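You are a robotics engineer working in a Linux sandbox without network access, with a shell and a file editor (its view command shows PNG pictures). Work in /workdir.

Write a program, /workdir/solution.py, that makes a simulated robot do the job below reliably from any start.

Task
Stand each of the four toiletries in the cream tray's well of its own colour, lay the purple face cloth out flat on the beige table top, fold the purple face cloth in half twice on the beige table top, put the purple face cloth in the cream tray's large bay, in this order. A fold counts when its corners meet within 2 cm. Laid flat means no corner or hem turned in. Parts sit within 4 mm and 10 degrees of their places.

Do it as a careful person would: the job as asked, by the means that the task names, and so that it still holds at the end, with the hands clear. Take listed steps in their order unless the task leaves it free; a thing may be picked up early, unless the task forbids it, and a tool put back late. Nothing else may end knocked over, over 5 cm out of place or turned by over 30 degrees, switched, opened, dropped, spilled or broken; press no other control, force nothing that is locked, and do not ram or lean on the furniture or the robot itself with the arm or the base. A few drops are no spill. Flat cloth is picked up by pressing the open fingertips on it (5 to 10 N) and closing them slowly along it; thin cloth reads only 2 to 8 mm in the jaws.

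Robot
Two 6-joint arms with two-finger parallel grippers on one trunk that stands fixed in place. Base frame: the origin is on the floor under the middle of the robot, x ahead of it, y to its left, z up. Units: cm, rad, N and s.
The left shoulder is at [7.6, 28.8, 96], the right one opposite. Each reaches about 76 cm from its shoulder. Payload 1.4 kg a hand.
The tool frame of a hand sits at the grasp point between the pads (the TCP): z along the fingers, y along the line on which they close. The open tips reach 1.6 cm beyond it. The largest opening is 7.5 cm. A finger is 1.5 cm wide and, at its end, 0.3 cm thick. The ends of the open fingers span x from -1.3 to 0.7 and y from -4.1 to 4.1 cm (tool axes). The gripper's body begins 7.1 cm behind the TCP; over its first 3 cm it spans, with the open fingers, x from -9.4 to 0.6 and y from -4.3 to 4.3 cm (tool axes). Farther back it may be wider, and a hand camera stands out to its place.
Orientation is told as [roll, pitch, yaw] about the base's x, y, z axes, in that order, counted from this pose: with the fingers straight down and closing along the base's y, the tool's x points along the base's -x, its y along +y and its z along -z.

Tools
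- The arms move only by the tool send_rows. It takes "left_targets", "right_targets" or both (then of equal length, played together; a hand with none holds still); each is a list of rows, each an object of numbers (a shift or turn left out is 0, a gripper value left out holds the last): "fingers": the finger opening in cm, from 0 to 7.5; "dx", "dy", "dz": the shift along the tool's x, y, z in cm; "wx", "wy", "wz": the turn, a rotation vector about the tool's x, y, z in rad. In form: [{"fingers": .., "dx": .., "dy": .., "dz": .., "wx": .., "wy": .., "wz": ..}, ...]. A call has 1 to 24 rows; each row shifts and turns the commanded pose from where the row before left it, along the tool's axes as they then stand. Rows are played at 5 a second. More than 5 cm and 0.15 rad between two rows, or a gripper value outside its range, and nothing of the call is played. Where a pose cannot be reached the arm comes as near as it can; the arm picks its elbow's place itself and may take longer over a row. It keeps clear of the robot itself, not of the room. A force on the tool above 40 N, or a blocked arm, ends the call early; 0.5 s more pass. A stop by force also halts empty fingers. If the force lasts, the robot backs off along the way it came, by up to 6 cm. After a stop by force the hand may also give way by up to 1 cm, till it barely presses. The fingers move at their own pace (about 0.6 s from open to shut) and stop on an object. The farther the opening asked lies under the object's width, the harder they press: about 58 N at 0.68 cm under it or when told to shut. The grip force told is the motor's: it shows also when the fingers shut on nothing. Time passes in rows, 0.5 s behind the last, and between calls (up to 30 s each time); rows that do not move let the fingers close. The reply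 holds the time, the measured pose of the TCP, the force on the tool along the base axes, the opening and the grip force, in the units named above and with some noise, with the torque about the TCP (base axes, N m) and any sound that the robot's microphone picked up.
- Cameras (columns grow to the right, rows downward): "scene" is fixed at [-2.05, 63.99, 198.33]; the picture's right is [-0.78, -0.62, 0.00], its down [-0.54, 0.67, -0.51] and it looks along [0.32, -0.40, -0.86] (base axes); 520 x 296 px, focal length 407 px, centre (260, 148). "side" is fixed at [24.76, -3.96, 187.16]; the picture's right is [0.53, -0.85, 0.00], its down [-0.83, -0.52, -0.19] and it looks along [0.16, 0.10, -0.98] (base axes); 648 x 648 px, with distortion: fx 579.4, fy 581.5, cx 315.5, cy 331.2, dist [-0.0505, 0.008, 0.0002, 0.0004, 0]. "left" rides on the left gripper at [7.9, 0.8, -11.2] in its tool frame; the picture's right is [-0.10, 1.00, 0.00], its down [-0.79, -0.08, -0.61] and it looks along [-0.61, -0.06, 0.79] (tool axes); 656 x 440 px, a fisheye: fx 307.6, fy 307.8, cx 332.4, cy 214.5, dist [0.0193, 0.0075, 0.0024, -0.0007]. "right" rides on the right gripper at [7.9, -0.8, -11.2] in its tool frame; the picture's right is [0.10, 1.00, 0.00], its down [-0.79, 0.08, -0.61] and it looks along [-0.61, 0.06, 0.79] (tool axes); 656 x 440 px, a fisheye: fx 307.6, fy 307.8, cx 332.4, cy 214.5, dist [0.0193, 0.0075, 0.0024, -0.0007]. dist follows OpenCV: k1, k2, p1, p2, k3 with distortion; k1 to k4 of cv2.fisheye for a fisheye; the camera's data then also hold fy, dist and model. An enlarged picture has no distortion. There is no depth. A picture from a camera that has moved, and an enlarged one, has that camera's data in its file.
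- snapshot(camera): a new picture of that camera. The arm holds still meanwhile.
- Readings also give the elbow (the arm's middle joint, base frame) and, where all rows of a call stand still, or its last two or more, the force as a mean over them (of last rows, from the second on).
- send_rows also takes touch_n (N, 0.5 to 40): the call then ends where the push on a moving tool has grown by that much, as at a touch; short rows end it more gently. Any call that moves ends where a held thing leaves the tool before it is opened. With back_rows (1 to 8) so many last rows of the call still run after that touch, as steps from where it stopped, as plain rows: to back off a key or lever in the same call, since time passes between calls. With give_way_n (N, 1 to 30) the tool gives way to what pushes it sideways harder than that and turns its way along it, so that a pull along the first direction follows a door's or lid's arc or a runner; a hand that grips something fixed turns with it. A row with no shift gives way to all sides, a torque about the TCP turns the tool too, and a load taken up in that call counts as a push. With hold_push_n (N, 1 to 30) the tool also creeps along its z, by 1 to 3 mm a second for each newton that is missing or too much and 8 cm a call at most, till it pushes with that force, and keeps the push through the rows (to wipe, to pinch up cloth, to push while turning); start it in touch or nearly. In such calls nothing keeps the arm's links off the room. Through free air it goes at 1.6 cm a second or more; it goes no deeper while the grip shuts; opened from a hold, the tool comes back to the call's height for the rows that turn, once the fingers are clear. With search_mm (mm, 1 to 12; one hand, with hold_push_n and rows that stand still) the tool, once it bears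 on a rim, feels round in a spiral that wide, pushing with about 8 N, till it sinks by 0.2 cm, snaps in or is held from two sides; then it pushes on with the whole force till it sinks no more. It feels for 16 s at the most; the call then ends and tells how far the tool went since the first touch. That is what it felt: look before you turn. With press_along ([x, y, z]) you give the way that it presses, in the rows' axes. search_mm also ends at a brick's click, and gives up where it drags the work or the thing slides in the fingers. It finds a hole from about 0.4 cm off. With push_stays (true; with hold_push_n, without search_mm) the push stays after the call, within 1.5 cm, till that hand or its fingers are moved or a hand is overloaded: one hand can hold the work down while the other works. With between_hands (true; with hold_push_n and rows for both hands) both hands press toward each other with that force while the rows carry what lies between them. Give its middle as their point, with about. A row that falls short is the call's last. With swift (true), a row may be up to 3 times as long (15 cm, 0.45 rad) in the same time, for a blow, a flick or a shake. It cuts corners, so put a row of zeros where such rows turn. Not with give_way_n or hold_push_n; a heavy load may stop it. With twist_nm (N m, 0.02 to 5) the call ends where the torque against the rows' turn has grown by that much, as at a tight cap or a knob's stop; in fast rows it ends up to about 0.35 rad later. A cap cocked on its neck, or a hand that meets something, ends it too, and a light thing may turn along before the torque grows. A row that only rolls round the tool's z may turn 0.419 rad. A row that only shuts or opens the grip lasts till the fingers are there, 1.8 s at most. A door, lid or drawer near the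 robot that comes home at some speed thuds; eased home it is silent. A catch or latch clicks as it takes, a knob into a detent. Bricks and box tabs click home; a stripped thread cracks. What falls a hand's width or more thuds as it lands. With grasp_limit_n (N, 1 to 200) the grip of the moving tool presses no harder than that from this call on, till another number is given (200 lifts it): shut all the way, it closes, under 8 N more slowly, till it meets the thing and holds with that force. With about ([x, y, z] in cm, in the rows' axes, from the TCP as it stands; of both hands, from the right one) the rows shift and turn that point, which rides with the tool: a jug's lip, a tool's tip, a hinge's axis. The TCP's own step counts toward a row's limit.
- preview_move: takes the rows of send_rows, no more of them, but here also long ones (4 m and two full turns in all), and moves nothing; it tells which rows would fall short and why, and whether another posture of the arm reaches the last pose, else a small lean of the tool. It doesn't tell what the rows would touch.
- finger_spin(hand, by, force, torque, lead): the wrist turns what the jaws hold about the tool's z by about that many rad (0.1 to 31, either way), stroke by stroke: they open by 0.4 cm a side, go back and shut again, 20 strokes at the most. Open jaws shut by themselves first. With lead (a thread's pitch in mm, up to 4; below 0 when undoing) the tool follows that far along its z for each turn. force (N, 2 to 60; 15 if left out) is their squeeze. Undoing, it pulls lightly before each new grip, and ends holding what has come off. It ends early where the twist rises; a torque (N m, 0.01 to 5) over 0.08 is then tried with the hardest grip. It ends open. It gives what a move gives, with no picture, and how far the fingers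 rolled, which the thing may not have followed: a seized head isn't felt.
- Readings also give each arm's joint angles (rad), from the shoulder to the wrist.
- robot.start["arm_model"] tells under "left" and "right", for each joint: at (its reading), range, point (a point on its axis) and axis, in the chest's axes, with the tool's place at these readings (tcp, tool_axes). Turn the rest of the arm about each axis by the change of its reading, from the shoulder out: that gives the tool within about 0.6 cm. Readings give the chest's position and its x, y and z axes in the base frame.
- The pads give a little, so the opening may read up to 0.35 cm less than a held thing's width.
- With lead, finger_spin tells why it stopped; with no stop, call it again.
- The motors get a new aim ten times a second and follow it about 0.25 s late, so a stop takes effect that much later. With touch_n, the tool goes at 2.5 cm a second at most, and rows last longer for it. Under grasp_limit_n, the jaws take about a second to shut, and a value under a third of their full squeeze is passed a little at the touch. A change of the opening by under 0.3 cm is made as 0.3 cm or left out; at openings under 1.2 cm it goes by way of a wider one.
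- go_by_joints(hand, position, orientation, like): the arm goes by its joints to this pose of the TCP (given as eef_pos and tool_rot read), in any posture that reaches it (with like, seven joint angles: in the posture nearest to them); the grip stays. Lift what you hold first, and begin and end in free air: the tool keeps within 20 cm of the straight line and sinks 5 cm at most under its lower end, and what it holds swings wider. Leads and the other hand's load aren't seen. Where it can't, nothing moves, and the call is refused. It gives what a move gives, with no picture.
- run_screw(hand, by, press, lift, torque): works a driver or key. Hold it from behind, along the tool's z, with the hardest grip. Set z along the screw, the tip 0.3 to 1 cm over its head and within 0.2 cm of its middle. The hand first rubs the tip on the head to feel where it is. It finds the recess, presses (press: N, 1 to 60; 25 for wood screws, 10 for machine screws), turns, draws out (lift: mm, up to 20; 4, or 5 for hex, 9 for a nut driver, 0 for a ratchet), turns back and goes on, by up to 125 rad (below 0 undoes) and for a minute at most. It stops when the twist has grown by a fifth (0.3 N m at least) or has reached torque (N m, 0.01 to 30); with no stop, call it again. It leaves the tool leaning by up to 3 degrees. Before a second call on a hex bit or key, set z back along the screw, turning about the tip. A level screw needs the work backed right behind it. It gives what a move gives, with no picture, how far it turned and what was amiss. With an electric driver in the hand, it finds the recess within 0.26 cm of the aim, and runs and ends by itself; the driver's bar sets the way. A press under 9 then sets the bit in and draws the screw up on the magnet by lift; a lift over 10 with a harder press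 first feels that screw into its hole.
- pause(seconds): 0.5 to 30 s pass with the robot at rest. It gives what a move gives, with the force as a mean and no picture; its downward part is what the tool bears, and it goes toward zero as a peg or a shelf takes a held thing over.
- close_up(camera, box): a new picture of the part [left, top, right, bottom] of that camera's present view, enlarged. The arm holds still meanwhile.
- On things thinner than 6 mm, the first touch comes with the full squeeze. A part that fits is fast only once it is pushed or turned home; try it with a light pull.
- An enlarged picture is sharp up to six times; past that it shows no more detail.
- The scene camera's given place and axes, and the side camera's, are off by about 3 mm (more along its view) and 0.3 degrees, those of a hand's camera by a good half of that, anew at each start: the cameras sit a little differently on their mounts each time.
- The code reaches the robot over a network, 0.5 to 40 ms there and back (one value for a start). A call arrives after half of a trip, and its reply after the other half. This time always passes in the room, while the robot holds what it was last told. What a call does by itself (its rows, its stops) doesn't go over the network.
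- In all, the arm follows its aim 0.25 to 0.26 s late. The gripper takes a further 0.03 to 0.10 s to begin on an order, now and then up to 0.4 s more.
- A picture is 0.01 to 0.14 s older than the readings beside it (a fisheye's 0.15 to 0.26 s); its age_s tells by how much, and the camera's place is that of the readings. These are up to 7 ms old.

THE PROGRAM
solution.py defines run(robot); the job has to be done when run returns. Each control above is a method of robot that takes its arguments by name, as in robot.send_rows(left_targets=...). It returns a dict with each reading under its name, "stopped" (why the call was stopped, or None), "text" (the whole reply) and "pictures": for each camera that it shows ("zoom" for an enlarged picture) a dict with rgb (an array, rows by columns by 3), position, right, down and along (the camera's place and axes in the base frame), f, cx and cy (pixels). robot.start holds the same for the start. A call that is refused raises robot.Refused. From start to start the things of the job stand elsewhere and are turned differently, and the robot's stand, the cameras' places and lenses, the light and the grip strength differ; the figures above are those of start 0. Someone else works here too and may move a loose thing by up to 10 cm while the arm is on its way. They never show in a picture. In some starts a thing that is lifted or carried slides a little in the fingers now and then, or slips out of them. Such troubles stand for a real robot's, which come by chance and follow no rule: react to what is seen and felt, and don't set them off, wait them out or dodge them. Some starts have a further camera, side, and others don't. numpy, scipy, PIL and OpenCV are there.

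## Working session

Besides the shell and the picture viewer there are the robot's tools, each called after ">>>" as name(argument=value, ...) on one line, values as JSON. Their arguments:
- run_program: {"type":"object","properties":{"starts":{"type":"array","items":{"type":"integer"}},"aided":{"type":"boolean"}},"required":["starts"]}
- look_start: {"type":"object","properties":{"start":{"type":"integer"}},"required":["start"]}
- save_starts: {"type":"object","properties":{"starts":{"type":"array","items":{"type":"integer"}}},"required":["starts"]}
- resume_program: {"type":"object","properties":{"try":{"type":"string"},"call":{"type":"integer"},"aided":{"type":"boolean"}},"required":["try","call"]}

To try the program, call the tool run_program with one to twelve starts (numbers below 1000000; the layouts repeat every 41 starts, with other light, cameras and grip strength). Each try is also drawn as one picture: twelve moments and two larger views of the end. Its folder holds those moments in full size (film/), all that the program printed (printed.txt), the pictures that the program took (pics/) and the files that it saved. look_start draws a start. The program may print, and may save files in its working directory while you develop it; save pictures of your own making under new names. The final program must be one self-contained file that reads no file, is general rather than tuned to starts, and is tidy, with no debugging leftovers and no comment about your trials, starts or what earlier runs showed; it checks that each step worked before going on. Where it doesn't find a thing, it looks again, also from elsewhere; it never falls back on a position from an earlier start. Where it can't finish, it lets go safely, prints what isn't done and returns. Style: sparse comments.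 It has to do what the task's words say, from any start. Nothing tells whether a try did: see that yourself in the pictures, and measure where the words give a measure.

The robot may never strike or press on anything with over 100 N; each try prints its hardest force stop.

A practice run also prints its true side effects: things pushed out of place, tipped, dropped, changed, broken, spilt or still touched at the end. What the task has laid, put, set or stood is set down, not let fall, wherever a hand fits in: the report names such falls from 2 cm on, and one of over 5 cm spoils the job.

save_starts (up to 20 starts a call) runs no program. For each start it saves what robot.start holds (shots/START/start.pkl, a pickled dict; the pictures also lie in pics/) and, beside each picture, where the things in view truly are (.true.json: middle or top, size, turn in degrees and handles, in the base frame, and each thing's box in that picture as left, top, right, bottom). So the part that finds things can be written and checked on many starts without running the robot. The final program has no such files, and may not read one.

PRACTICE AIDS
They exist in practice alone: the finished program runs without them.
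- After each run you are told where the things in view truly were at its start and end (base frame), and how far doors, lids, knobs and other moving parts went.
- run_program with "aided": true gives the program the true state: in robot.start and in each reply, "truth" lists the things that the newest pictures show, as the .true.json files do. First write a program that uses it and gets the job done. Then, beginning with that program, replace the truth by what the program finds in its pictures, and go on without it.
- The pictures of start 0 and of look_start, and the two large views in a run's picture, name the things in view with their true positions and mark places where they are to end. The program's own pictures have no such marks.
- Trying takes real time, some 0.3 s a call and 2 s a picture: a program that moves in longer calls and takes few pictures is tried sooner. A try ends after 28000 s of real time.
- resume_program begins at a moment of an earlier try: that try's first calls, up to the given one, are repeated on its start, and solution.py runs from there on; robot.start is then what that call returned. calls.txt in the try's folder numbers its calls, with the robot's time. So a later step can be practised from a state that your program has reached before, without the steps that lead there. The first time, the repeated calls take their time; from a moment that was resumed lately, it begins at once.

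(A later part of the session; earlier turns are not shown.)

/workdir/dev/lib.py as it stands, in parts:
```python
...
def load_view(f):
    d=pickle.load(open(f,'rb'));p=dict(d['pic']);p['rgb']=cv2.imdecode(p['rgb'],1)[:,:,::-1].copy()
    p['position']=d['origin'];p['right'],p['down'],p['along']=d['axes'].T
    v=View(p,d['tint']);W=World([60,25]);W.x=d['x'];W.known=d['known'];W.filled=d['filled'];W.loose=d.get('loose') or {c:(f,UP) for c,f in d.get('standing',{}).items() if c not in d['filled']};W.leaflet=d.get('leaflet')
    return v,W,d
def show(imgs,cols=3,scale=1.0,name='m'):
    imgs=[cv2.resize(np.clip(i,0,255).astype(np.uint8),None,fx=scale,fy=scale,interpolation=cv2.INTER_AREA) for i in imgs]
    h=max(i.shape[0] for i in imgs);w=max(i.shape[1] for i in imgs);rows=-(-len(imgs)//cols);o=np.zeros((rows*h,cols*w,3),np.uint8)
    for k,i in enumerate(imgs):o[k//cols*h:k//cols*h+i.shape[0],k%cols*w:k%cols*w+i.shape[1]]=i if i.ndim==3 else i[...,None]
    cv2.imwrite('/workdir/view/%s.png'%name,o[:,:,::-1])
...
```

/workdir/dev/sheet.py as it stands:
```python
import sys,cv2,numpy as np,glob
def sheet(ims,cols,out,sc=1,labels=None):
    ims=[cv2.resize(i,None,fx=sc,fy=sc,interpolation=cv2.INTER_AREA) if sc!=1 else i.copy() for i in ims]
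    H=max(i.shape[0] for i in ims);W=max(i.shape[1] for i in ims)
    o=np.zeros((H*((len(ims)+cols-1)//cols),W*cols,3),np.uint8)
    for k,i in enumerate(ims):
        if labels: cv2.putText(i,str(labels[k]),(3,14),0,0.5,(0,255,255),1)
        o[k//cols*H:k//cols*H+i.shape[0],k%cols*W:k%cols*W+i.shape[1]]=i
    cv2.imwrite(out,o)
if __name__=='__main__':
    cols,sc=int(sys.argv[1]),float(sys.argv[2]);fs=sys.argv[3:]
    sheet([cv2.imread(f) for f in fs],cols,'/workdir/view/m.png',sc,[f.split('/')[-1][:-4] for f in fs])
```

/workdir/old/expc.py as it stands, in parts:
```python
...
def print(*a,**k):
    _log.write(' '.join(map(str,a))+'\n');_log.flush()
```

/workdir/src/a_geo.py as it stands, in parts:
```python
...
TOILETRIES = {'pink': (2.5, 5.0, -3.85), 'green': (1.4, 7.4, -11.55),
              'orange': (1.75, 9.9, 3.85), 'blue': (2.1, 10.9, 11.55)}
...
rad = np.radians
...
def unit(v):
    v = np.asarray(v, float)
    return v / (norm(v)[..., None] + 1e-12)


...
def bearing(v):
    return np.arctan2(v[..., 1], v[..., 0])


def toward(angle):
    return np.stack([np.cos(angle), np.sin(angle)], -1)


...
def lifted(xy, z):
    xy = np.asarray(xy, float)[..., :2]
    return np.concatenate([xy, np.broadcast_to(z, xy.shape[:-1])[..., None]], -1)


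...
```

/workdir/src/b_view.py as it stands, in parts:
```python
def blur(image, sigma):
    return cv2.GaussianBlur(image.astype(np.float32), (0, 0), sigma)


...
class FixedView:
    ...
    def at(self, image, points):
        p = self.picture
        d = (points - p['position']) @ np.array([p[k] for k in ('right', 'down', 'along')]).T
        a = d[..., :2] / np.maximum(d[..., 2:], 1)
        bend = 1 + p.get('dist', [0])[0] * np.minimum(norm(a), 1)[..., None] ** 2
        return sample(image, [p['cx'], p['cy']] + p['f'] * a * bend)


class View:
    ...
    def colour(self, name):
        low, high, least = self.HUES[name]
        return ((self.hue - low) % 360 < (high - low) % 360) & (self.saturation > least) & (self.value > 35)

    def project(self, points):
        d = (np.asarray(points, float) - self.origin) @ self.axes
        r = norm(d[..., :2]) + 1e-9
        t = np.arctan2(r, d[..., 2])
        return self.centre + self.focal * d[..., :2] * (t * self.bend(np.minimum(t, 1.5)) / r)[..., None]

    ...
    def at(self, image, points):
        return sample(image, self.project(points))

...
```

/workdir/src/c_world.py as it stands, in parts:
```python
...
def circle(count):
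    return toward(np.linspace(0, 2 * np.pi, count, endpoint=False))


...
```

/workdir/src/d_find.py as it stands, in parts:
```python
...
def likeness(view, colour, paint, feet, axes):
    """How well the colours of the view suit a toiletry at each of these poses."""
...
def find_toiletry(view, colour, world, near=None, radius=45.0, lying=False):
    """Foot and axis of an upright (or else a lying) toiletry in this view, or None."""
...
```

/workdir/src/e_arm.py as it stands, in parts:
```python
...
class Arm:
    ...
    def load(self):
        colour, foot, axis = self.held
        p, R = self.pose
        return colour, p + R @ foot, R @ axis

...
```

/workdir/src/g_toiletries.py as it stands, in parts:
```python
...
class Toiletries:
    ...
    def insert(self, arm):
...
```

```bash
cd /workdir && cat src/c_world.py | sed -n 1,200p; cat dev/lib.py
```

```text
def sides(half, count, inset):
    """Points along the four sides of a rectangle, with their outward directions."""
    points, outward = [], []
    for axis, sign in itertools.product((0, 1), (-1, 1)):
        side = np.zeros((count, 2))
        side[:, axis] = sign * half[axis]
        side[:, 1 - axis] = np.linspace(-1, 1, count) * (half[1 - axis] - inset)
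        points.append(side)
        outward.append(np.tile(np.eye(2)[axis] * sign, (count, 1)))
    return np.concatenate(points), np.concatenate(outward)


def circle(count):
    return toward(np.linspace(0, 2 * np.pi, count, endpoint=False))


def kit_rim(count):
    points, outward = sides(KIT_HALF - 0.12, count, 1.5)
    return np.r_[points, points[:count] * [0, 1] + [5.75, 0]], np.r_[outward, outward[:count]]


def well(colour):
    return np.array([WELL_X, TOILETRIES[colour][2]])


def across(axis):
    u = unit(np.cross(axis, [1.0, 0, 0] if abs(axis[0]) < 0.7 else [0, 1.0, 0]))
    return np.array([u, np.cross(axis, u)])


def cylinder(colour, foot, axis, margin):
    r, h, _ = TOILETRIES[colour]
    ring = foot + circle(12) @ across(axis) * (r + margin)
    return np.concatenate([ring + axis * s for s in (-margin, h / 2, h + margin)])


def strength(view, colour):
    weights = {'green': (-0.7, 1, -0.3), 'pink': (0.3, -1, 0.7), 'orange': (0, 1, -1), 'blue': (-1, 0, 1),
               'red': (1, -1, 0), 'purple': (0, -1, 1)}
    return view.rgb @ np.array(weights[colour], np.float32)


def best_pose(layers, corner, yaws):
    """Where a flat pattern scores highest. Layers: (map at 1 cm a cell from `corner`, points in the thing's frame)."""
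    best, pad = (-1e9, None), 26
    layers = [(np.pad(m, pad), points) for m, points in layers]
    rows, cols = np.array(layers[0][0].shape) - 2 * pad
    for yaw in yaws:
        total = np.zeros((rows, cols), np.float32)
        for m, points in layers:
            for i, j in np.round(placed(np.array([pad, pad, yaw]), points)).astype(int):
                total += m[i:i + rows, j:j + cols] / len(points)
        i, j = np.unravel_index(total.argmax(), total.shape)
        if total[i, j] > best[0]:
            best = total[i, j], np.array([corner[0] + i, corner[1] + j, yaw])
    return best


def find_table(views):
    """The table's middle: where a bright, warm rectangle of its size ends on all sides."""
    xy, total = np.stack(np.mgrid[-5:130:0.5, -75:135:0.5], -1), 0
    size = (2 * TABLE_SIZE).astype(int)
    for view, axis, sign in itertools.product(views, (0, 1), (-1, 1)):
        warmth = np.log(np.maximum(view.at(view.raw, lifted(xy, TABLE_Z)) @ [1, 0.5, -1], 0) + 15)
        fall = np.nan_to_num(np.clip(np.roll(warmth, 2 * sign, axis) - np.roll(warmth, -2 * sign, axis), -0.6, 0.9))
        fall = ndimage.uniform_filter1d(fall, size[1 - axis], 1 - axis, mode='constant')
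        total = total + np.roll(fall, -sign * size[axis] // 2, axis)
    total = np.where((np.abs(xy - [60, 30]) < [14, 30]).all(-1), blur(total, 1.0), -9)
    return xy[np.unravel_index(total.argmax(), total.shape)]


def find_leaflet(views, table):
    """The pose of the leaflet on the table's far half, from the outline and the print of its sloping face."""
    xy = table[:2] + np.stack(np.mgrid[-8:40:0.5, -62:62:0.5], -1)
    heights, steps = [0, 3, 8, 13, 18, 23, LEAFLET_HEIGHT], []
    for view in views:
        light = np.log(blur(view.raw, 0.7) + 8)
        shades = np.where(view.hidden[..., None], np.nan, np.dstack([light.mean(2), 2.5 * (light[..., 2] - light[..., 0])]))
        cuts = np.array([view.at(shades, lifted(xy, TABLE_Z + h)) for h in heights])
        steps.append([np.tanh(norm(np.roll(cuts, 1, axis) - np.roll(cuts, -1, axis)) / 0.12) for axis in (1, 2)])
    steps, (depth, width) = np.nansum(steps, 0) / (np.isfinite(steps).sum(0) + 0.3), LEAFLET_HALF
    behind = (xy[..., 0] > table[0] + 8) & (np.abs(xy[..., 1] - table[1]) < 38)
    layers = [(9.0 * behind, np.zeros((1, 2)))]
    for h, ahead, aside in zip(heights, *steps):
        row = np.c_[np.full(21, LEAFLET_SLOPE * h - depth), np.linspace(-1, 1, 21) * width]
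        if h == 0:
            layers += [(1.5 * np.maximum(ahead - aside, 0), row), (-0.5 * (ahead + aside), row - [2, 0])]
        elif h == LEAFLET_HEIGHT:
            layers += [(np.maximum(ahead - aside, 0), row)]
        else:
            layers += [(0.5 * aside, row[::20]), (-0.15 * (ahead + aside), row[::20] * [1, 1.1]), (0.25 * blur(ahead + aside, 3), row[1:-1])]
    return best_pose([(blur(m, 1.0)[::2, ::2], points) for m, points in layers], xy[0, 0], rad(np.arange(-30, 31, 2)))[1]


class World:
    """A Kalman estimate of each arm's joint offsets and camera mount, and of the places of table and trays."""
    SLOT = {'left': 0, 'right': 12, 'table': 24, 'kit': 27, 'red': 30}
    SIZE = 33
    SLACK = np.array([0.006, 0.004, 0.004, 0.004, 0.006, 0.005])

    def __init__(self, table):
        arm = [0.008, 0.008, 0.008, 0.04, 0.035, 0.05] + [0.003] * 3 + [0.18] * 3
        self.cov = np.diag(np.square(arm + arm + [2.5, 2.5, 0.002] + [1.0] * 6))
        self.x = np.zeros(self.SIZE)
        self.x[24:26] = table
        self.known, self.filled = set(), set()
        self.loose = {}
        self.leaflet = None

    def pose(self, name, x=None):
        return (self.x if x is None else x)[self.SLOT[name]:][:3].copy()

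    def offsets(self, name):
        return self.x[self.SLOT[name]:][:6]

    def put(self, name, pose, doubt=(1.0, 1.0, 0.05)):
        k = slice(self.SLOT[name], self.SLOT[name] + 3)
        self.x[k], self.cov[k], self.cov[:, k] = pose, 0, 0
        self.cov[k, k] = np.diag(np.square(doubt))
        self.known.add(name)

    def seat(self, colour):
        return lifted(placed(self.pose('kit'), well(colour)), FLOOR_Z)

    def toiletries(self):
        """Foot and axis of each toiletry that is known and in no hand."""
        return {**self.loose, **{colour: (self.seat(colour), UP) for colour in self.filled}}

    def on_table(self, xy):
        return -box_distance(within(self.pose('table'), xy), TABLE_SIZE / 2)

    def ground(self, xy):
        trays = [(self.pose(n), half) for n, half in (('kit', KIT_HALF), ('red', RED_HALF)) if n in self.known]
        return FLOOR_Z if any(box_distance(within(pose, xy), half) < 0 for pose, half in trays) else TABLE_Z

    def digest(self, arm, view):
        """Corrects the view's place from the edges that it shows, and learns from them."""
        fit = Fit(self, arm, view)
        for colour, foot, axis in [(c, *at) for c, at in self.toiletries().items()] + ([arm.load()] if arm.held else []):
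            view.hidden |= view.covered(cylinder(colour, foot, axis, 0.3))
        fit.table_edges()
        for name in ('kit', 'red'):
            if name not in self.known or fit.misses(name):
                pose = self.search(view, name)
                if pose is not None:
                    self.put(name, pose)
                    fit = Fit(self, arm, view)
                    fit.table_edges()
        for reach in (12, 6, 3):
            fit.solve(fit.lines + fit.tray_edges('kit', reach) + fit.tray_edges('red', reach), reach / 4)
        n = self.SIZE
        self.x, self.cov, arm.slack = fit.x[:n], fit.cov[:n, :n], fit.x[n:]
        view.fit = fit
        view.confirms = {name for name in self.known if fit.agreement(name) > 0.5}
        return view

    def from_leaflet(self, xy, z=TABLE_Z):
        """Distance to the leaflet, which leans back from its foot."""
        if self.leaflet is None:
            return np.full(np.shape(xy)[:-1], 99.0)
        local = within(self.leaflet, xy)
        ahead = 0.9 * (LEAFLET_SLOPE * (z - TABLE_Z) - LEAFLET_HALF[0] - local[..., 0])
        return np.maximum(np.maximum(ahead, z - TABLE_Z - LEAFLET_HEIGHT - 0.5), np.abs(local[..., 1]) - LEAFLET_HALF[1] - 1)

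    def clearance(self, points, ignore=()):
        """Distance from each point to the nearest thing above the table top."""
        xy, z = points[..., :2], points[..., 2]

        def prism(aside, top):
            return norm(np.maximum(np.stack([aside, z - top], -1), 0)) + np.minimum(np.maximum(aside, z - top), 0)

        gaps = [prism(xy[..., 0] - PLATE[0], PLATE[2]), self.from_leaflet(xy, z)]
        beside = within(self.pose('table'), xy) + TABLE_SIZE / 2
        gaps += [prism(np.maximum(beside[..., 1] + 5, 8 - beside[..., 0]), 88), prism(np.maximum(beside[..., 1] + 11, 17.5 - beside[..., 0]), 114)]
        if 'kit' in self.known:
            local = within(self.pose('kit'), xy)
            walls = np.minimum(np.abs(box_distance(local, KIT_HALF - 0.15)), box_distance(local - [5.75, 0], [0, KIT_HALF[1]]))
            gaps.append(prism(walls - 0.15, RIM_Z))
        if 'red' in self.known and 'red' not in ignore:
            gaps.append(prism(box_distance(within(self.pose('red'), xy), RED_HALF), 75.2))
        for colour, (foot, axis) in self.toiletries().items():
            if colour not in ignore:
                (r, h, _), along = TOILETRIES[colour], (points - foot) @ axis
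                gaps.append(box_distance(np.stack([norm(points - foot - along[..., None] * axis), along - h / 2], -1), [r, h / 2]))
        return np.min(gaps, 0)

    def search(self, view, name):
        corner = self.pose('table')[:2] - TABLE_SIZE / 2
        grid = corner + np.stack(np.mgrid[0:66:0.25, 0:121:0.25], -1)
        near = (norm(grid - view.origin[:2]) < 42)

        def flat(image, z):
            return np.nan_to_num(view.at(image, lifted(grid, z))) * near

        def coarse(m, sigma=2.0):
            return blur(m, sigma)[::4, ::4]

        if name == 'red':
import sys,glob,pickle,time
sys.path[:0]=['/workdir/dev']
from sheet import sheet
for _f in sorted(glob.glob('/workdir/src/[a-w]_*.py')): exec(compile(open(_f).read(),_f,'exec'))
np.set_printoptions(suppress=True,linewidth=220,precision=2)


def load_view(f):
    d=pickle.load(open(f,'rb'));p=dict(d['pic']);p['rgb']=cv2.imdecode(p['rgb'],1)[:,:,::-1].copy()
    p['position']=d['origin'];p['right'],p['down'],p['along']=d['axes'].T
    v=View(p,d['tint']);W=World([60,25]);W.x=d['x'];W.known=d['known'];W.filled=d['filled'];W.loose=d.get('loose') or {c:(f,UP) for c,f in d.get('standing',{}).items() if c not in d['filled']};W.leaflet=d.get('leaflet')
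    return v,W,d
def show(imgs,cols=3,scale=1.0,name='m'):
    imgs=[cv2.resize(np.clip(i,0,255).astype(np.uint8),None,fx=scale,fy=scale,interpolation=cv2.INTER_AREA) for i in imgs]
    h=max(i.shape[0] for i in imgs);w=max(i.shape[1] for i in imgs);rows=-(-len(imgs)//cols);o=np.zeros((rows*h,cols*w,3),np.uint8)
    for k,i in enumerate(imgs):o[k//cols*h:k//cols*h+i.shape[0],k%cols*w:k%cols*w+i.shape[1]]=i if i.ndim==3 else i[...,None]
    cv2.imwrite('/workdir/view/%s.png'%name,o[:,:,::-1])
def draw(o,C=None,size=300,half=24,marks=()):
    g=np.stack(np.meshgrid(np.linspace(half,-half,size),np.linspace(half,-half,size)),-1)[...,::-1]+o.centre
    im=np.zeros((size,size,3))
    for v in o.views[::-1]:
        s=v.at(v.raw,lifted(g,74.3));ok=np.isfinite(s[...,0])&((v.at(v.hidden,lifted(g,74.3))<.5)|(im.sum(2)==0));im[ok]=s[ok]
    im=im.astype(np.uint8).copy();px=lambda p:tuple(((half-(np.array(p)[:2]-o.centre))[::-1]*size/2/half).astype(int).tolist())
    for p,s in zip(o.ring[::3],o.seen[::3]):im[min(max(px(p)[1],0),size-1),min(max(px(p)[0],0),size-1)]=(0,255,0) if s else (255,0,0)
    for c in o.corners:cv2.circle(im,px(c.at),3,(0,255,255),1);cv2.putText(im,'%.0f'%(10*c.squareness),px(c.at-3*c.inward),0,.4,(0,0,0),1)
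    if C is not None:
        for i,p in enumerate(C):cv2.circle(im,px(p),2,(255,255,0),-1);cv2.putText(im,str(i),px(np.array(p[:2])+[.5,-.7]),0,.35,(255,255,0),1)
    for p in marks:cv2.drawMarker(im,px(p),(255,0,0),1,8,1)
    return im


def raw_view(f):
    """view with its read pose, arm with its readings, and the saved record"""
    import re,os
    v,W,d=load_view(f);run=os.path.dirname(f);n=int(f[-7:-4])
    line=[l for l in open(run+'/log.txt') if ' look %d '%n in l][0];sl=np.radians(np.array(re.search(r'sl \[(.*?)\]',line).group(1).split(),float))
    start=pickle.load(open('/workdir/shots/%d/start.pkl'%(int(run.split('start')[1])%41),'rb'));arm=Arm(d['arm'],start,W);k=W.SLOT[d['arm']];x=W.x
    arm.slack=sl;p,R=d['pose'];arm.read_p,arm.read_R=p,R
    for _ in range(3):
        arm.read_q=arm.kin.inverse(arm.read_p,arm.read_R)[0];s,r=arm.error(arm.read_q,x[k:k+6],sl);arm.read_p,arm.read_R=p-s,r.T@R
    v.read_origin=arm.read_p+arm.read_R@(R.T@(v.origin-p)-x[k+9:k+12]);v.read_axes=arm.read_R@turn(x[k+6:k+9]).T@R.T@v.axes
    arm.held=d['held'];return v,arm,W,d
```

```bash
cd /workdir && export OMP_NUM_THREADS=1 && grep -E "^ *(19[0-9]|20[0-9]|21[0-9]|23[0-9]|31[0-9]|32[0-9]|33[0-9]|34[0-9])\.[0-9] +look" runs/042_start52/log.txt | cut -c1-40 | tr '\n' ';'; cat > /tmp/v.py <<'E'
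import sys; sys.path.insert(0,'dev')
from lib import *
ims=[]
for run,n in [('042_start45',27),('042_start45',28),('042_start45',29)]+[('042_start52',int(a)) for a in sys.argv[1:]]:
    v,W,d=load_view('runs/%s/v%03d.pkl'%(run,n)); t=d['T'].get('shower gel bottle',{})
    print(run,n,d['arm'],t.get('centre'),t.get('tilt'),t.get('foot_top_z'), 'loose',W.loose.get('blue'))
    ims.append(v.raw)
show(ims,3,0.7)
E
python3 /tmp/v.py
```

```text
191.6  look 31 left [29] {'kit'} kit [47;197.7  look 32 left [41] {'kit'} kit [47;202.2  look 33 right [41] {'red'} kit [4;204.1  look 34 right [42, 28] {'red'} ki;205.8  look 35 right [40, 37] {'red'} ki;218.9  look 36 left [41] {'kit'} kit [48;234.9  look 37 right [] {'kit'} kit [48.;312.5  look 45 left [40] set() kit [48.1;318.0  look 46 left [42] set() kit [48.1;328.8  look 47 right [42] set() kit [48.;338.6  look 48 left [44] {'red', 'kit'} ;340.9  look 49 left [39] {'kit'} kit [48;345.5  look 50 left [41] {'red'} kit [48;042_start45 27 right [34.8, 16.8, 76.1] 90 [73.1, 79.0] loose (array([35.,  6., 74.]), array([0., 0., 1.]))
042_start45 28 left [34.8, 16.8, 76.1] 90 [73.1, 79.0] loose (array([35.,  6., 74.]), array([0., 0., 1.]))
042_start45 29 left [34.8, 16.8, 76.1] 90 [73.1, 79.0] loose None
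```

```bash
cd /workdir && export OMP_NUM_THREADS=1 && python3 /tmp/v.py 33 35 36 37 45 46 47 48 50
```

```text
042_start45 27 right [34.8, 16.8, 76.1] 90 [73.1, 79.0] loose (array([35.,  6., 74.]), array([0., 0., 1.]))
042_start45 28 left [34.8, 16.8, 76.1] 90 [73.1, 79.0] loose (array([35.,  6., 74.]), array([0., 0., 1.]))
042_start45 29 left [34.8, 16.8, 76.1] 90 [73.1, 79.0] loose None
042_start52 33 right [49.9, 18.5, 76.1] 90 [73.7, 78.5] loose (array([ 39.71, -31.57,  74.26]), array([0., 0., 1.]))
042_start52 35 right [49.9, 18.5, 76.1] 90 [73.7, 78.5] loose None
042_start52 36 left [49.9, 18.5, 76.1] 90 [73.7, 78.5] loose (array([48.03, 16.67, 75.85]), array([-0.6 , -0.79,  0.16]))
042_start52 37 right [49.9, 18.5, 76.1] 90 [73.7, 78.5] loose (array([52.32, 21.29, 76.06]), array([-0.66, -0.74,  0.08]))
042_start52 45 left [36.0, 7.6, 76.1] 90 [73.7, 78.5] loose (array([37.73, 10.72, 76.1 ]), array([-0.5 , -0.87,  0.  ]))
042_start52 46 left [36.0, 7.6, 76.1] 90 [73.7, 78.5] loose (array([33.39,  2.84, 76.11]), array([0.49, 0.87, 0.01]))
042_start52 47 right [36.0, 7.6, 76.1] 90 [73.7, 78.5] loose None
042_start52 48 left [36.0, 7.6, 76.1] 90 [73.7, 78.5] loose (array([34.05,  4.31, 73.94]), array([0., 0., 1.]))
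042_start52 50 left [36.0, 7.6, 76.1] 90 [73.7, 78.5] loose (array([33.42,  2.84, 76.15]), array([0.48, 0.88, 0.01]))
```

View /workdir/view/m.png

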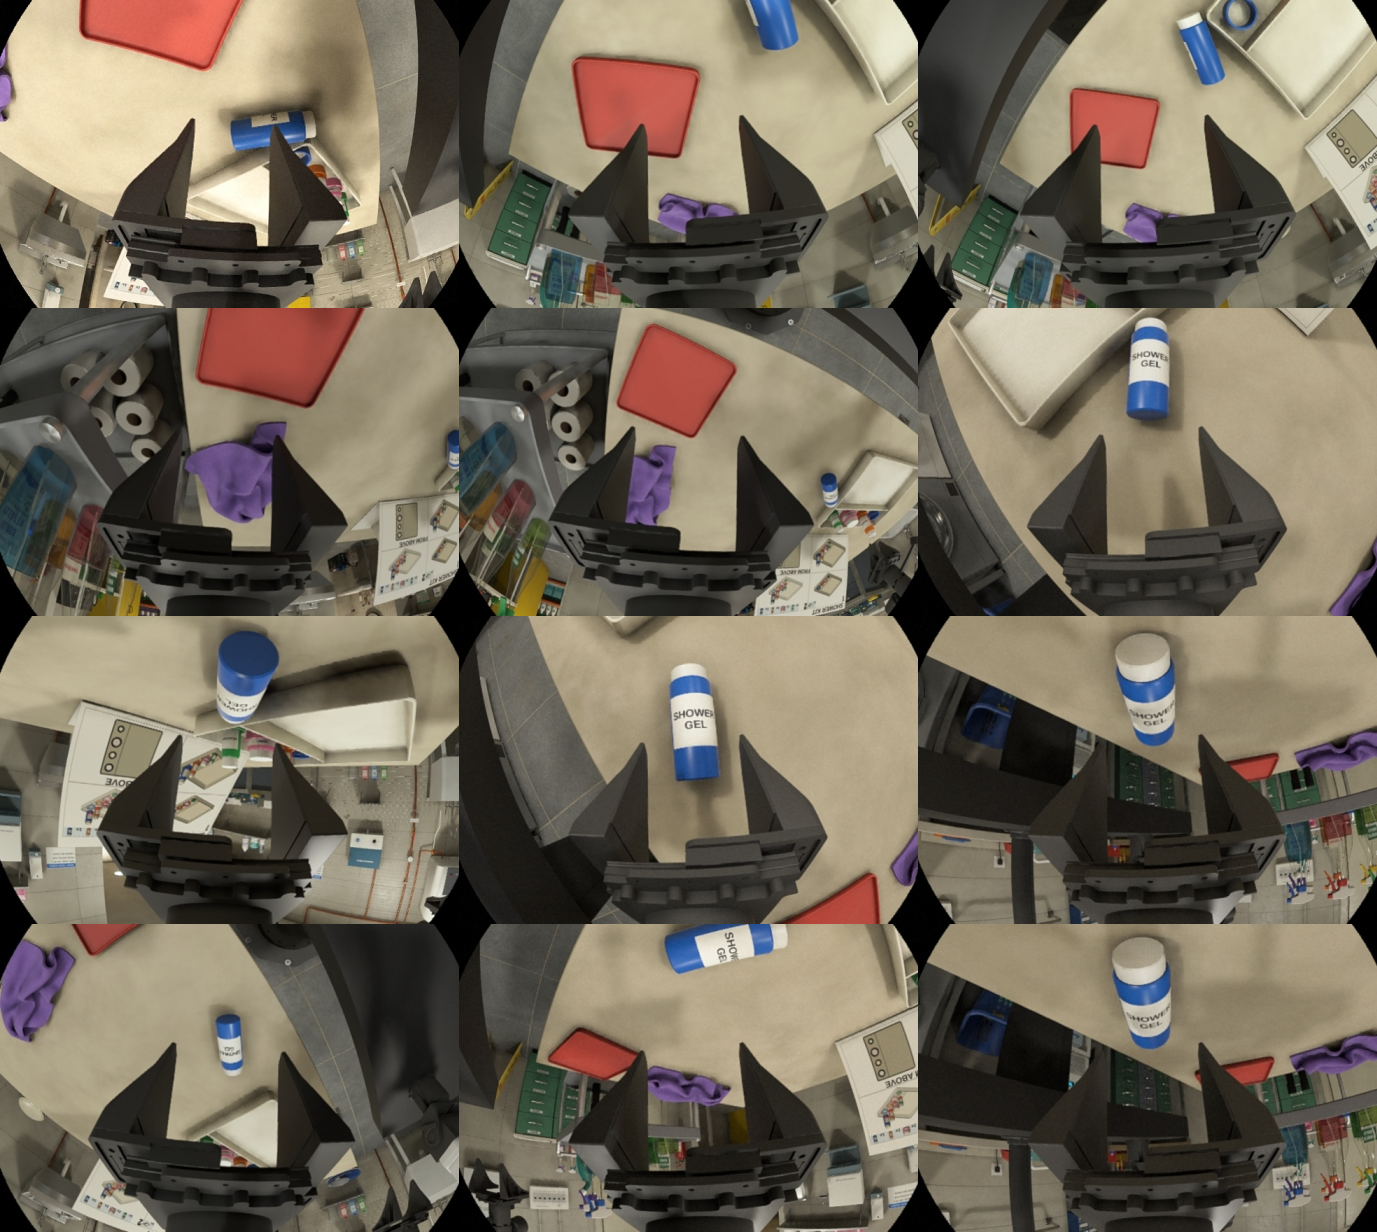

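```bash
cd /workdir && export OMP_NUM_THREADS=1 && cat > /tmp/v2.py <<'E'
import sys; sys.path.insert(0,'dev')
from lib import *
last=None
for f in sorted(glob.glob('runs/042_start52/v*.pkl'))[:34]:
    d=pickle.load(open(f,'rb')); t=d['T'].get('shower gel bottle',{}); s=(t.get('centre'),t.get('tilt'))
    if s!=last: print(f[-8:],d['arm'],d['calls'],s, {k:v['centre'] for k,v in d['T'].items() if k in('shampoo bottle','hand cream jar','deodorant stick')})
    last=s
E
python3 /tmp/v2.py; awk '$1+0>=134 && $1+0<=160' runs/042_start52/log.txt | cut -c1-170; cat runs/042_start52/printed.txt | head -20; ls runs/042_start52 | grep -v pkl
```

```text
v001.pkl left 3 ([39.3, -31.5, 79.8], 0) {'shampoo bottle': [40.9, -23.6, 79.3], 'hand cream jar': [33.1, -22.1, 76.9], 'deodorant stick': [31.5, -29.9, 78.1]}
v016.pkl right 55 ([40.1, 10.9, 82.1], 8) {'shampoo bottle': [40.9, -23.6, 79.3], 'hand cream jar': [58.4, 36.8, 76.9], 'deodorant stick': [34.5, 5.1, 80.4]}
v017.pkl right 61 ([41.0, 10.8, 79.4], 0) {'shampoo bottle': [40.9, -23.6, 79.3], 'hand cream jar': [58.4, 36.8, 76.9], 'deodorant stick': [35.0, 5.7, 77.7]}
v019.pkl left 68 ([46.2, 14.4, 76.1], 90) {'shampoo bottle': [40.9, -23.6, 79.3], 'hand cream jar': [58.4, 36.8, 76.9], 'deodorant stick': [60.0, 29.2, 83.7]}
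v028.pkl left 111 ([49.9, 18.5, 76.1], 90) {'shampoo bottle': [59.1, 44.9, 84.9], 'hand cream jar': [58.4, 36.8, 76.9], 'deodorant stick': [59.2, 29.3, 78.1]}
134.8   send 89 [('l', 5, [59.41, 29.44, 85.11], 4.05, [3.0, 0.0, -1.0])] 
134.8  look 23 left [] {'kit'} kit [48.21 39.86  0.1 ] red [ 36.72 -26.99  -0.19] sl [ 0.  -0.  -0.  -0.   0.1 -0.1] real 255
134.8 seated 90 green [ 0.22  0.05 -0.14] [0.38 0.   1.   0.88]
134.8 carry 90 orange right [35.  6. 74.] [0. 0. 1.] 10.0
141.5   send 91 [('l', 16, [16.44, 46.19, 99.15], 4.05, [1.0, 2.0, 0.0])] 
145.1   send 92 [('r', 15, [41.53, -23.74, 87.96], 5.89, [-0.0, 0.0, 2.0])] 
145.1  look 24 right [31] {'red'} kit [48.2  39.86  0.1 ] red [ 36.63 -26.96  -0.19] sl [-0.  -0.1 -0.1 -0.1  0.1 -0.1] real 269
147.2   send 94 [('r', 6, [41.36, -23.75, 81.04], 5.89, [1.0, 1.0, 0.0])] 
148.7   send 95 [('r', 4, [41.27, -23.72, 80.98], 3.4, [-0.0, -0.0, 1.0])] 
153.3   send 96 [('r', 20, [34.8, 5.81, 83.45], 3.38, [-1.0, -1.0, -0.0])] 
153.3  look 25 right [40] set() kit [48.22 39.87  0.1 ] red [ 36.62 -26.97  -0.19] sl [-0.1  0.1  0.1  0.   0.1  0. ] real 282
153.3  load orange off [-22.87 -39.  ] z 76.72 tilt [ 1.42 -0.41] moved [ 0.04 -0.04  0.11] share [0.56 1.   1.   0.  ] true [-22.64 -39.17] [76.9, 86.9] 1
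154.7   send 98 [('r', 3, [34.78, 6.04, 81.19], 3.38, [0.0, -2.0, 0.0])] 
156.0   send 99 [('r', 4, [34.78, 6.05, 80.42], 3.38, [1.0, 2.0, 2.0])] 
156.7   send 100 [('r', 1, [34.8, 6.04, 80.43], 3.38, [0.0, 0.0, 0.0])] 
158.1   send 101 [('r', 3, [34.82, 6.02, 80.43], 4.69, [0.0, 0.0, 0.0])] 
159.6   send 102 [('r', 5, [34.71, 5.92, 86.76], 4.69, [0.0, -1.0, -2.0])] 
159.6  look 26 right [44] set() kit [48.22 39.88  0.1 ] red [ 36.62 -26.97  -0.19] sl [-0.1  0.1  0.1  0.   0.   0.1] real 291
159.6 carry 103 orange left [57.79 44.71 74.4 ] [0. 0. 1.] 25.0
filled 4 491.9 269 883
calls.txt
film
film.png
log.txt
pics
printed.txt
solution.py
```

```bash
cd /workdir && export OMP_NUM_THREADS=1 && cat src/b_view.py | sed -n 1,146p && cat > /tmp/v3.py <<'E'
import sys; sys.path.insert(0,'dev')
from lib import *
NAMES = dict(blue='shower gel bottle', orange='shampoo bottle', pink='hand cream jar', green='deodorant stick')
out={}
for f in sorted(glob.glob('runs/0*/v*.pkl')):
    d=pickle.load(open(f,'rb'))
    for c,n in NAMES.items():
        t=d['T'].get(n)
        if t and t.get('tilt',0)>60: out.setdefault((f.split('/')[1],c,tuple(np.round(t['centre'][:2]))),[]).append((int(f[-7:-4]),t))
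for k,v in out.items(): print(k,[a for a,_ in v][:40],{a:b for a,b in v[0][1].items() if a not in('name','box')} if len(v)>8 else '')
E
python3 /tmp/v3.py
```

```text
def blur(image, sigma):
    return cv2.GaussianBlur(image.astype(np.float32), (0, 0), sigma)


def sample(image, uv):
    """Values at pixel places; NaN outside the picture."""
    uv = np.asarray(uv)
    flat = (np.atleast_2d(uv.reshape(-1, 2) if uv.ndim < 3 else uv.reshape(-1, uv.shape[-2], 2)) - 0.5).astype(np.float32)
    flat = flat if flat.ndim == 3 else flat[None]
    values = cv2.remap(image.astype(np.float32, copy=False), flat[..., 0], flat[..., 1], cv2.INTER_LINEAR,
                       borderMode=cv2.BORDER_CONSTANT, borderValue=[float('nan')] * 4)
    return values.reshape(uv.shape[:-1] + image.shape[2:])


def grown(mask, pixels):
    disc = cv2.getStructuringElement(cv2.MORPH_ELLIPSE, (2 * abs(pixels) + 1,) * 2)
    return (cv2.dilate if pixels > 0 else cv2.erode)(mask.astype(np.uint8), disc) > 0


def blobs(mask, least):
    labels, count = ndimage.label(mask)
    sizes = np.bincount(labels.ravel(), minlength=count + 1)
    return [labels == k for k in np.argsort(-sizes) if k and sizes[k] >= least]


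class FixedView:
    """A picture of a camera that stands in the room."""

    def __init__(self, picture):
        self.raw, self.picture = picture['rgb'], picture
        self.hidden = np.zeros(self.raw.shape[:2], bool)

    def at(self, image, points):
        p = self.picture
        d = (points - p['position']) @ np.array([p[k] for k in ('right', 'down', 'along')]).T
        a = d[..., :2] / np.maximum(d[..., 2:], 1)
        bend = 1 + p.get('dist', [0])[0] * np.minimum(norm(a), 1)[..., None] ** 2
        return sample(image, [p['cx'], p['cy']] + p['f'] * a * bend)


class View:
    """A picture of a hand's fisheye, with its colours balanced on the table top."""
    HUES = {'red': (345, 12, 0.42), 'orange': (12, 42, 0.42), 'green': (115, 175, 0.3), 'blue': (205, 236, 0.48),
            'purple': (243, 285, 0.25), 'pink': (300, 345, 0.22)}

    def __init__(self, picture, tint=None):
        self.raw = picture['rgb']
        self.focal = np.array([picture['f'], picture['fy']])
        self.centre = np.array([picture['cx'], picture['cy']])
        self.dist = picture['dist']
        self.origin = self.read_origin = np.array(picture['position'], float)
        self.axes = self.read_axes = np.array([picture[k] for k in ('right', 'down', 'along')], float).T
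        self.balance(tint)
        outline = np.array([[90, 440], [100, 290], [235, 135], [430, 135], [565, 290], [575, 440]], np.int32)
        self.by_fingers = cv2.fillPoly(np.zeros(self.grey.shape, np.uint8), [outline], 1) > 0
        self.gripper = grown(self.by_fingers & (self.value < 85) & (self.saturation < 0.45), 3)
        self.hidden = self.gripper.copy()

    def balance(self, tint):
        smooth = blur(self.raw, 0.7)
        grid = np.stack(np.meshgrid(np.arange(27.0, 60), np.arange(-15.0, 70)), -1)
        v = sample(smooth, self.project(lifted(grid, TABLE_Z))).reshape(-1, 3)
        v = v[v[:, 1] > 80]
        v = v[(v[:, 1] > 1.04 * v[:, 2]) & (v[:, 1] > 0.75 * v[:, 0]) & (v[:, 1] < 1.1 * v[:, 0])]
        level = np.median(v[:, 1]) if len(v) > 50 else 180.0
        if tint is None:
            v = v[v.max(1) < 235]
            tint = np.median(v / v[:, 1:2], 0)
        self.tint = tint
        self.rgb = (smooth * (160 / (level * tint))).astype(np.float32)
        self.grey = self.rgb.mean(2)
        soft = blur(self.rgb, 0.9)
        self.hue, self.saturation, self.value = cv2.split(cv2.cvtColor(soft, cv2.COLOR_RGB2HSV))
        self.coolness = (soft[..., 2] - soft[..., :2].mean(2)) / (self.value + 1)
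        self.plain = (self.saturation < 0.25) & (self.value > 75)
        self.table = self.plain & (self.coolness > -0.16) & (self.coolness < np.where(smooth.max(2) > 228, 0.12, 0.055))

    def covered(self, points):
        hull = cv2.convexHull(self.project(points).astype(np.int32))
        return cv2.fillConvexPoly(np.zeros(self.grey.shape, np.uint8), hull, 1) > 0

    def behind(self, centres, radii):
        """The pixels that these balls cover."""
        mask, offset = np.zeros(self.grey.shape, np.uint8), centres - self.origin
        for uv, size, facing in zip(self.project(centres), radii / norm(offset), unit(offset) @ self.axes[:, 2]):
            if facing > 0.2:
                cv2.circle(mask, tuple(uv.astype(int).tolist()), int(1.15 * size * self.focal[0]) + 4, 1, -1)
        return mask > 0

    def colour(self, name):
        low, high, least = self.HUES[name]
        return ((self.hue - low) % 360 < (high - low) % 360) & (self.saturation > least) & (self.value > 35)

    def project(self, points):
        d = (np.asarray(points, float) - self.origin) @ self.axes
        r = norm(d[..., :2]) + 1e-9
        t = np.arctan2(r, d[..., 2])
        return self.centre + self.focal * d[..., :2] * (t * self.bend(np.minimum(t, 1.5)) / r)[..., None]

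    def bend(self, t):
        return 1 + t * t * np.polyval(self.dist[::-1], t * t)

    def local_rays(self, uv):
        a = (np.asarray(uv, float) - self.centre) / self.focal
        r = norm(a) + 1e-9
        t = r
        for _ in range(6):
            t = r / self.bend(t)
        return np.concatenate([a * (np.sin(t) / r)[..., None], np.cos(t)[..., None]], -1)

    def rays(self, uv):
        return self.local_rays(uv) @ self.axes.T

    def on_plane(self, uv, z):
        d = self.rays(uv)
        return self.origin[:2] + d[..., :2] * ((z - self.origin[2]) / np.minimum(d[..., 2], -0.02))[..., None]

    def at(self, image, points):
        return sample(image, self.project(points))

    def zoom(self, points):
        """How many pixels count as one at these points: more where they are very near."""
        return np.clip(18 / norm(points - self.origin), 1, 3)

    def edges(self, image, points, outward, reach, least, ridge=0.0):
        """Looks within `reach` pixels of each point, along `outward`, for the steepest fall of the image,
        or for a bright line `ridge` cm wide. Gives the pixels and which of them were found."""
        uv, zoom = self.project(points), self.zoom(points)
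        along = (self.project(points + 0.01 * outward) - uv) / 0.01
        way, steps = unit(along) * zoom[:, None], np.arange(-reach - 9, reach + 9.1, 0.5)
        profile = sample(image, uv[:, None] + way[:, None] * steps[:, None])
        seen = np.isfinite(profile).all(1)
        profile = np.nan_to_num(profile)
        if ridge:
            index = np.arange(len(steps))
            side = np.clip(np.round(2 * ridge * norm(along) / zoom), 4, 16).astype(int)[:, None]
            a, b = (profile - np.take_along_axis(profile, np.clip(index + s * side, 0, index[-1]), 1) for s in (1, -1))
            response = ndimage.gaussian_filter1d(np.minimum(a, b) / 2 + (a + b) / 4, 1.5, axis=1)
        else:
            response = -ndimage.gaussian_filter1d(profile, 1.5, axis=1, order=1) * 2
        best = np.where(np.abs(steps) <= reach, response, -1e9).argmax(1)
        a, b, c = (response[np.arange(len(best)), best + k] for k in (-1, 0, 1))
        shift = steps[best] + 0.25 * np.clip((a - c) / np.minimum(a - 2 * b + c, -1e-9), -1, 1)
        return uv + way * shift[:, None], seen & (b > least) & (b >= np.maximum(a, c))
('017_start10', 'blue', (np.float64(58.0), np.float64(25.0))) [31] 
('017_start11', 'orange', (np.float64(41.0), np.float64(-16.0))) [29, 30, 31, 32, 33, 34, 35, 36] 
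('017_start12', 'blue', (np.float64(45.0), np.float64(62.0))) [49, 50, 51, 52, 53, 54, 55, 56, 57, 58, 59, 60, 61, 62, 63, 64, 65, 66, 67, 68, 69, 70, 71, 72, 73] {'centre': [44.8, 61.5, 78.5], 'size': [4.2, 4.2, 10.9], 'yaw': -14.0, 'tilt': 82, 'foot_top_z': [74.7, 82.2]}
('017_start28', 'blue', (np.float64(66.0), np.float64(21.0))) [53, 54, 55, 56, 57, 58, 59, 60, 61, 62, 63, 64, 65, 66, 67, 68] {'centre': [65.8, 20.9, 79.1], 'size': [4.2, 4.2, 10.9], 'yaw': 159.0, 'tilt': 121, 'foot_top_z': [74.2, 83.9]}
('042_start45', 'blue', (np.float64(35.0), np.float64(17.0))) [27, 28, 29, 30, 31, 32, 33, 34, 35, 36, 37, 38, 39, 40, 41, 42, 43] {'centre': [34.8, 16.8, 76.1], 'size': [4.2, 4.2, 10.9], 'yaw': -108.0, 'tilt': 90, 'foot_top_z': [73.1, 79.0]}
('042_start52', 'blue', (np.float64(46.0), np.float64(14.0))) [19, 20, 21, 22, 23, 24, 25, 26, 27] {'centre': [46.2, 14.4, 76.1], 'size': [4.2, 4.2, 10.9], 'yaw': -53.0, 'tilt': 90, 'foot_top_z': [73.7, 78.5]}
('042_start52', 'blue', (np.float64(50.0), np.float64(18.0))) [28, 29, 30, 31, 32, 33, 34, 35, 36, 37, 38, 39] {'centre': [49.9, 18.5, 76.1], 'size': [4.2, 4.2, 10.9], 'yaw': -43.0, 'tilt': 90, 'foot_top_z': [73.7, 78.5]}
('042_start52', 'blue', (np.float64(35.0), np.float64(6.0))) [40, 41, 42] 
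('042_start52', 'blue', (np.float64(36.0), np.float64(7.0))) [43] 
('042_start52', 'blue', (np.float64(36.0), np.float64(8.0))) [44, 45, 46, 47, 48, 49, 50, 51, 52, 53, 54, 55, 56, 57, 58, 59] {'centre': [36.0, 7.6, 76.1], 'size': [4.2, 4.2, 10.9], 'yaw': -29.0, 'tilt': 90, 'foot_top_z': [73.7, 78.5]}
('044_start88', 'orange', (np.float64(36.0), np.float64(-28.0))) [47, 48, 49, 50, 51, 52, 53, 54, 55, 56, 57, 58, 59, 60, 61, 62, 63, 64] {'centre': [35.5, -27.8, 76.1], 'size': [3.5, 3.5, 9.9], 'yaw': -61.0, 'tilt': 90, 'foot_top_z': [73.7, 78.5]}
('044_start88', 'green', (np.float64(32.0), np.float64(-38.0))) [47, 48, 49, 50, 51, 52, 53, 54, 55, 56, 57, 58, 59, 60, 61, 62, 63, 64] {'centre': [31.6, -38.3, 76.1], 'size': [2.8, 2.8, 7.4], 'yaw': 34.0, 'tilt': 106, 'foot_top_z': [73.5, 78.8]}
```

```bash
cd /workdir && export OMP_NUM_THREADS=1 && cat > dev/lie.py <<'E'
import sys; sys.path.insert(0,'dev')
from lib import *
cases=[('042_start45',range(27,31),(34.8,16.8),None),('042_start52',range(19,28),(46.2,14.4),None),('042_start52',range(28,39),(49.9,18.5),47),('042_start52',range(44,59),(36,7.6),61)]
for run,ns,c,b in cases:
    for n in ns:
        v,W,d=load_view('runs/%s/v%03d.pkl'%(run,n)); W.loose={}; out=[]
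        if v.colour('blue').sum()<150: continue
        for lying in (False,True):
            t=time.time(); f=find_toiletry(v,'blue',W,np.array(c),14,lying)
            if f is None: out.append(None); continue
            s=likeness(v,'blue',blur(v.colour('blue'),1.0),f[0][None],f[1][None])[0]
            out.append(((f[0]+5.45*f[1])[:2]-c).round(1).tolist()+[round(np.degrees(bearing(f[1]))) if lying else 'up',round(float(s),2),round(time.time()-t,1)])
        print(run,n,b,'eye',(v.origin-np.r_[c,76]).round().tolist(),out)
E
python3 dev/lie.py
```

```text
042_start45 27 None eye [-7.0, -20.0, 20.0] [None, None]
042_start45 28 None eye [-7.0, -4.0, 22.0] [None, None]
042_start45 29 None eye [-10.0, -1.0, 33.0] [None, [-0.0, 0.2, 161, 1.36, 0.2]]
042_start45 30 None eye [-10.0, -1.0, 33.0] [None, [0.0, 0.2, 161, 1.34, 0.2]]
042_start52 19 None eye [3.0, 16.0, 16.0] [None, None]
042_start52 20 None eye [2.0, 16.0, 13.0] [None, None]
042_start52 21 None eye [2.0, 16.0, 13.0] [None, None]
042_start52 22 None eye [2.0, 16.0, 13.0] [None, None]
042_start52 23 None eye [2.0, 16.0, 17.0] [None, None]
042_start52 24 None eye [-14.0, -41.0, 22.0] [None, [-1.6, 0.1, -159, 1.05, 0.2]]
042_start52 26 None eye [-17.0, -16.0, 21.0] [None, None]
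042_start52 27 None eye [-20.0, -0.0, 18.0] [None, [-1.2, -1.0, -141, 1.27, 0.2]]
042_start52 28 47 eye [-2.0, 24.0, 18.0] [None, None]
042_start52 29 47 eye [-4.0, 24.0, 14.0] [None, None]
042_start52 30 47 eye [-4.0, 24.0, 14.0] [None, None]
042_start52 31 47 eye [-4.0, 24.0, 14.0] [None, None]
042_start52 32 47 eye [-4.0, 24.0, 19.0] [None, None]
042_start52 33 47 eye [-20.0, -50.0, 23.0] [None, None]
042_start52 34 47 eye [-24.0, -50.0, 33.0] [None, None]
042_start52 35 47 eye [-26.0, -46.0, 34.0] [None, None]
042_start52 36 47 eye [-6.0, -9.0, 21.0] [None, [-1.2, -1.2, -132, 1.2, 0.2]]
042_start52 37 47 eye [-11.0, -14.0, 9.0] [None, None]
042_start52 38 47 eye [-17.0, 7.0, 31.0] [None, [0.2, -0.1, 46, 1.36, 0.2]]
042_start52 44 61 eye [-7.0, -13.0, 16.0] [None, [-0.9, -1.3, -121, 1.04, 0.2]]
042_start52 45 61 eye [-2.0, -5.0, 20.0] [None, [0.1, -0.1, 61, 1.22, 0.2]]
042_start52 46 61 eye [8.0, 13.0, 11.0] [None, None]
042_start52 47 61 eye [-11.0, -16.0, 34.0] [None, [-0.7, -1.4, -117, 1.07, 0.2]]
042_start52 48 61 eye [-11.0, 6.0, 18.0] [None, [-0.6, -1.1, -117, 1.25, 0.2]]
042_start52 49 61 eye [-12.0, 7.0, 33.0] [None, [0.0, 0.0, 61, 1.33, 0.2]]
042_start52 50 61 eye [8.0, 13.0, 12.0] [None, None]
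042_start52 51 61 eye [-11.0, -16.0, 34.0] [[-2.0, -3.3, 'up', 0.76, 0.1], [-0.8, -1.5, -118, 1.07, 0.2]]
042_start52 52 61 eye [-6.0, -12.0, 17.0] [None, [-0.8, -1.2, -119, 0.99, 0.2]]
042_start52 53 61 eye [-8.0, -15.0, 12.0] [None, None]
042_start52 54 61 eye [-10.0, 11.0, 33.0] [None, [0.0, 0.1, 61, 1.34, 0.2]]
042_start52 55 61 eye [8.0, 13.0, 12.0] [None, None]
042_start52 56 61 eye [-11.0, -16.0, 34.0] [[-2.0, -3.3, 'up', 0.79, 0.1], [-0.8, -1.5, -118, 1.08, 0.2]]
042_start52 57 61 eye [-10.0, 6.0, 18.0] [None, [-0.7, -1.1, -117, 1.26, 0.2]]
042_start52 58 61 eye [-12.0, 7.0, 33.0] [None, [-0.0, 0.0, 61, 1.33, 0.2]]
```

```bash
cd /workdir && export OMP_NUM_THREADS=1 && cat > dev/lie2.py <<'E'
import sys; sys.path.insert(0,'dev')
from lib import *
cases=[('042_start45',range(27,30),(34.8,16.8),161-0),('042_start52',range(24,28),(46.2,14.4),39),('042_start52',range(33,39),(49.9,18.5),47),('042_start52',range(44,55),(36,7.6),61)]
ims=[]
for run,ns,c,b in cases:
    for n in ns:
        v,W,d=load_view('runs/%s/v%03d.pkl'%(run,n))
        if v.colour('blue').sum()<150: continue
        r,h,_=TOILETRIES['blue']; axis=lifted(toward(rad(b)),0); foot=np.r_[c,76.1]-h/2*axis
        front=unit(np.cross(axis,np.cross(v.origin-foot,axis))); side=np.cross(axis,front); a=np.linspace(-.9,.9,5)
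        ring=0.85*r*(np.cos(a)[:,None]*front+np.sin(a)[:,None]*side)
        o=[]
        for up in (h-0.7,-0.7,h+1):
            p=foot+ring+axis*up
            o.append([round(float(np.nanmean(v.at(im,p))),2) for im in (v.coolness,v.saturation,v.value)])
        print(run,n,o)
        uv=v.project(np.r_[c,76.1]).astype(int); im=np.pad(np.clip(v.rgb*1.1,0,255),((150,150),(150,150),(0,0))).astype(np.uint8).copy()
        for p in v.project(foot+ring+axis*(h-.7)): cv2.circle(im,(int(p[0])+150,int(p[1])+150),1,(255,0,0),-1)
        ims.append(im[max(uv[1]+50,0):uv[1]+250,max(uv[0]+50,0):uv[0]+250])
show([i for i in ims if i.size],6,1)
E
python3 dev/lie2.py 2>&1 | grep -v -i warn
```

```text
  o.append([round(float(np.nanmean(v.at(im,p))),2) for im in (v.coolness,v.saturation,v.value)])
042_start45 27 [[0.0, 0.08, 107.01], [-0.03, 0.04, 134.88], [-0.13, 0.15, 68.09]]
042_start45 28 [[nan, nan, nan], [-0.05, 0.07, 138.87], [nan, nan, nan]]
042_start45 29 [[0.13, 0.15, 219.56], [-0.02, 0.03, 153.36], [-0.04, 0.05, 132.06]]
042_start52 24 [[0.24, 0.28, 201.97], [0.58, 0.69, 98.5], [-0.04, 0.05, 115.03]]
042_start52 26 [[0.11, 0.16, 176.97], [0.55, 0.65, 95.59], [-0.05, 0.06, 94.16]]
042_start52 27 [[0.14, 0.17, 227.99], [0.42, 0.48, 93.78], [-0.01, 0.01, 163.47]]
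042_start52 33 [[0.25, 0.29, 182.81], [0.63, 0.76, 94.6], [0.02, 0.03, 127.68]]
042_start52 34 [[0.15, 0.17, 187.56], [0.63, 0.75, 103.74], [-0.01, 0.05, 132.86]]
042_start52 35 [[0.18, 0.21, 198.84], [0.63, 0.75, 101.26], [-0.0, 0.05, 134.51]]
042_start52 36 [[0.13, 0.16, 233.72], [0.19, 0.23, 81.42], [-0.02, 0.05, 118.38]]
042_start52 37 [[0.15, 0.17, 172.14], [0.59, 0.7, 108.47], [-0.01, 0.07, 133.72]]
042_start52 38 [[0.12, 0.14, 212.01], [-0.03, 0.03, 130.16], [-0.01, 0.07, 136.2]]
042_start52 44 [[0.15, 0.18, 230.92], [0.57, 0.67, 93.99], [-0.01, 0.02, 165.67]]
042_start52 45 [[0.13, 0.16, 233.82], [-0.08, 0.09, 82.96], [-0.0, 0.01, 161.14]]
042_start52 46 [[0.13, 0.15, 251.75], [0.24, 0.29, 161.95], [0.04, 0.04, 179.8]]
042_start52 47 [[0.13, 0.15, 212.96], [0.52, 0.6, 90.54], [-0.0, 0.01, 154.0]]
042_start52 48 [[0.14, 0.16, 232.64], [-0.01, 0.01, 147.47], [-0.01, 0.01, 161.07]]
042_start52 49 [[0.13, 0.15, 217.98], [-0.03, 0.03, 126.75], [-0.02, 0.03, 145.76]]
042_start52 50 [[0.14, 0.16, 256.41], [0.26, 0.31, 165.5], [0.04, 0.05, 179.72]]
042_start52 51 [[0.12, 0.14, 211.89], [0.52, 0.61, 93.34], [-0.01, 0.02, 153.79]]
042_start52 52 [[0.21, 0.25, 224.05], [0.42, 0.49, 89.39], [-0.01, 0.02, 162.37]]
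042_start52 53 [[0.24, 0.28, 215.07], [0.61, 0.72, 94.89], [-0.02, 0.03, 147.25]]
042_start52 54 [[0.13, 0.15, 222.22], [-0.01, 0.02, 144.04], [-0.03, 0.04, 141.29]]
```

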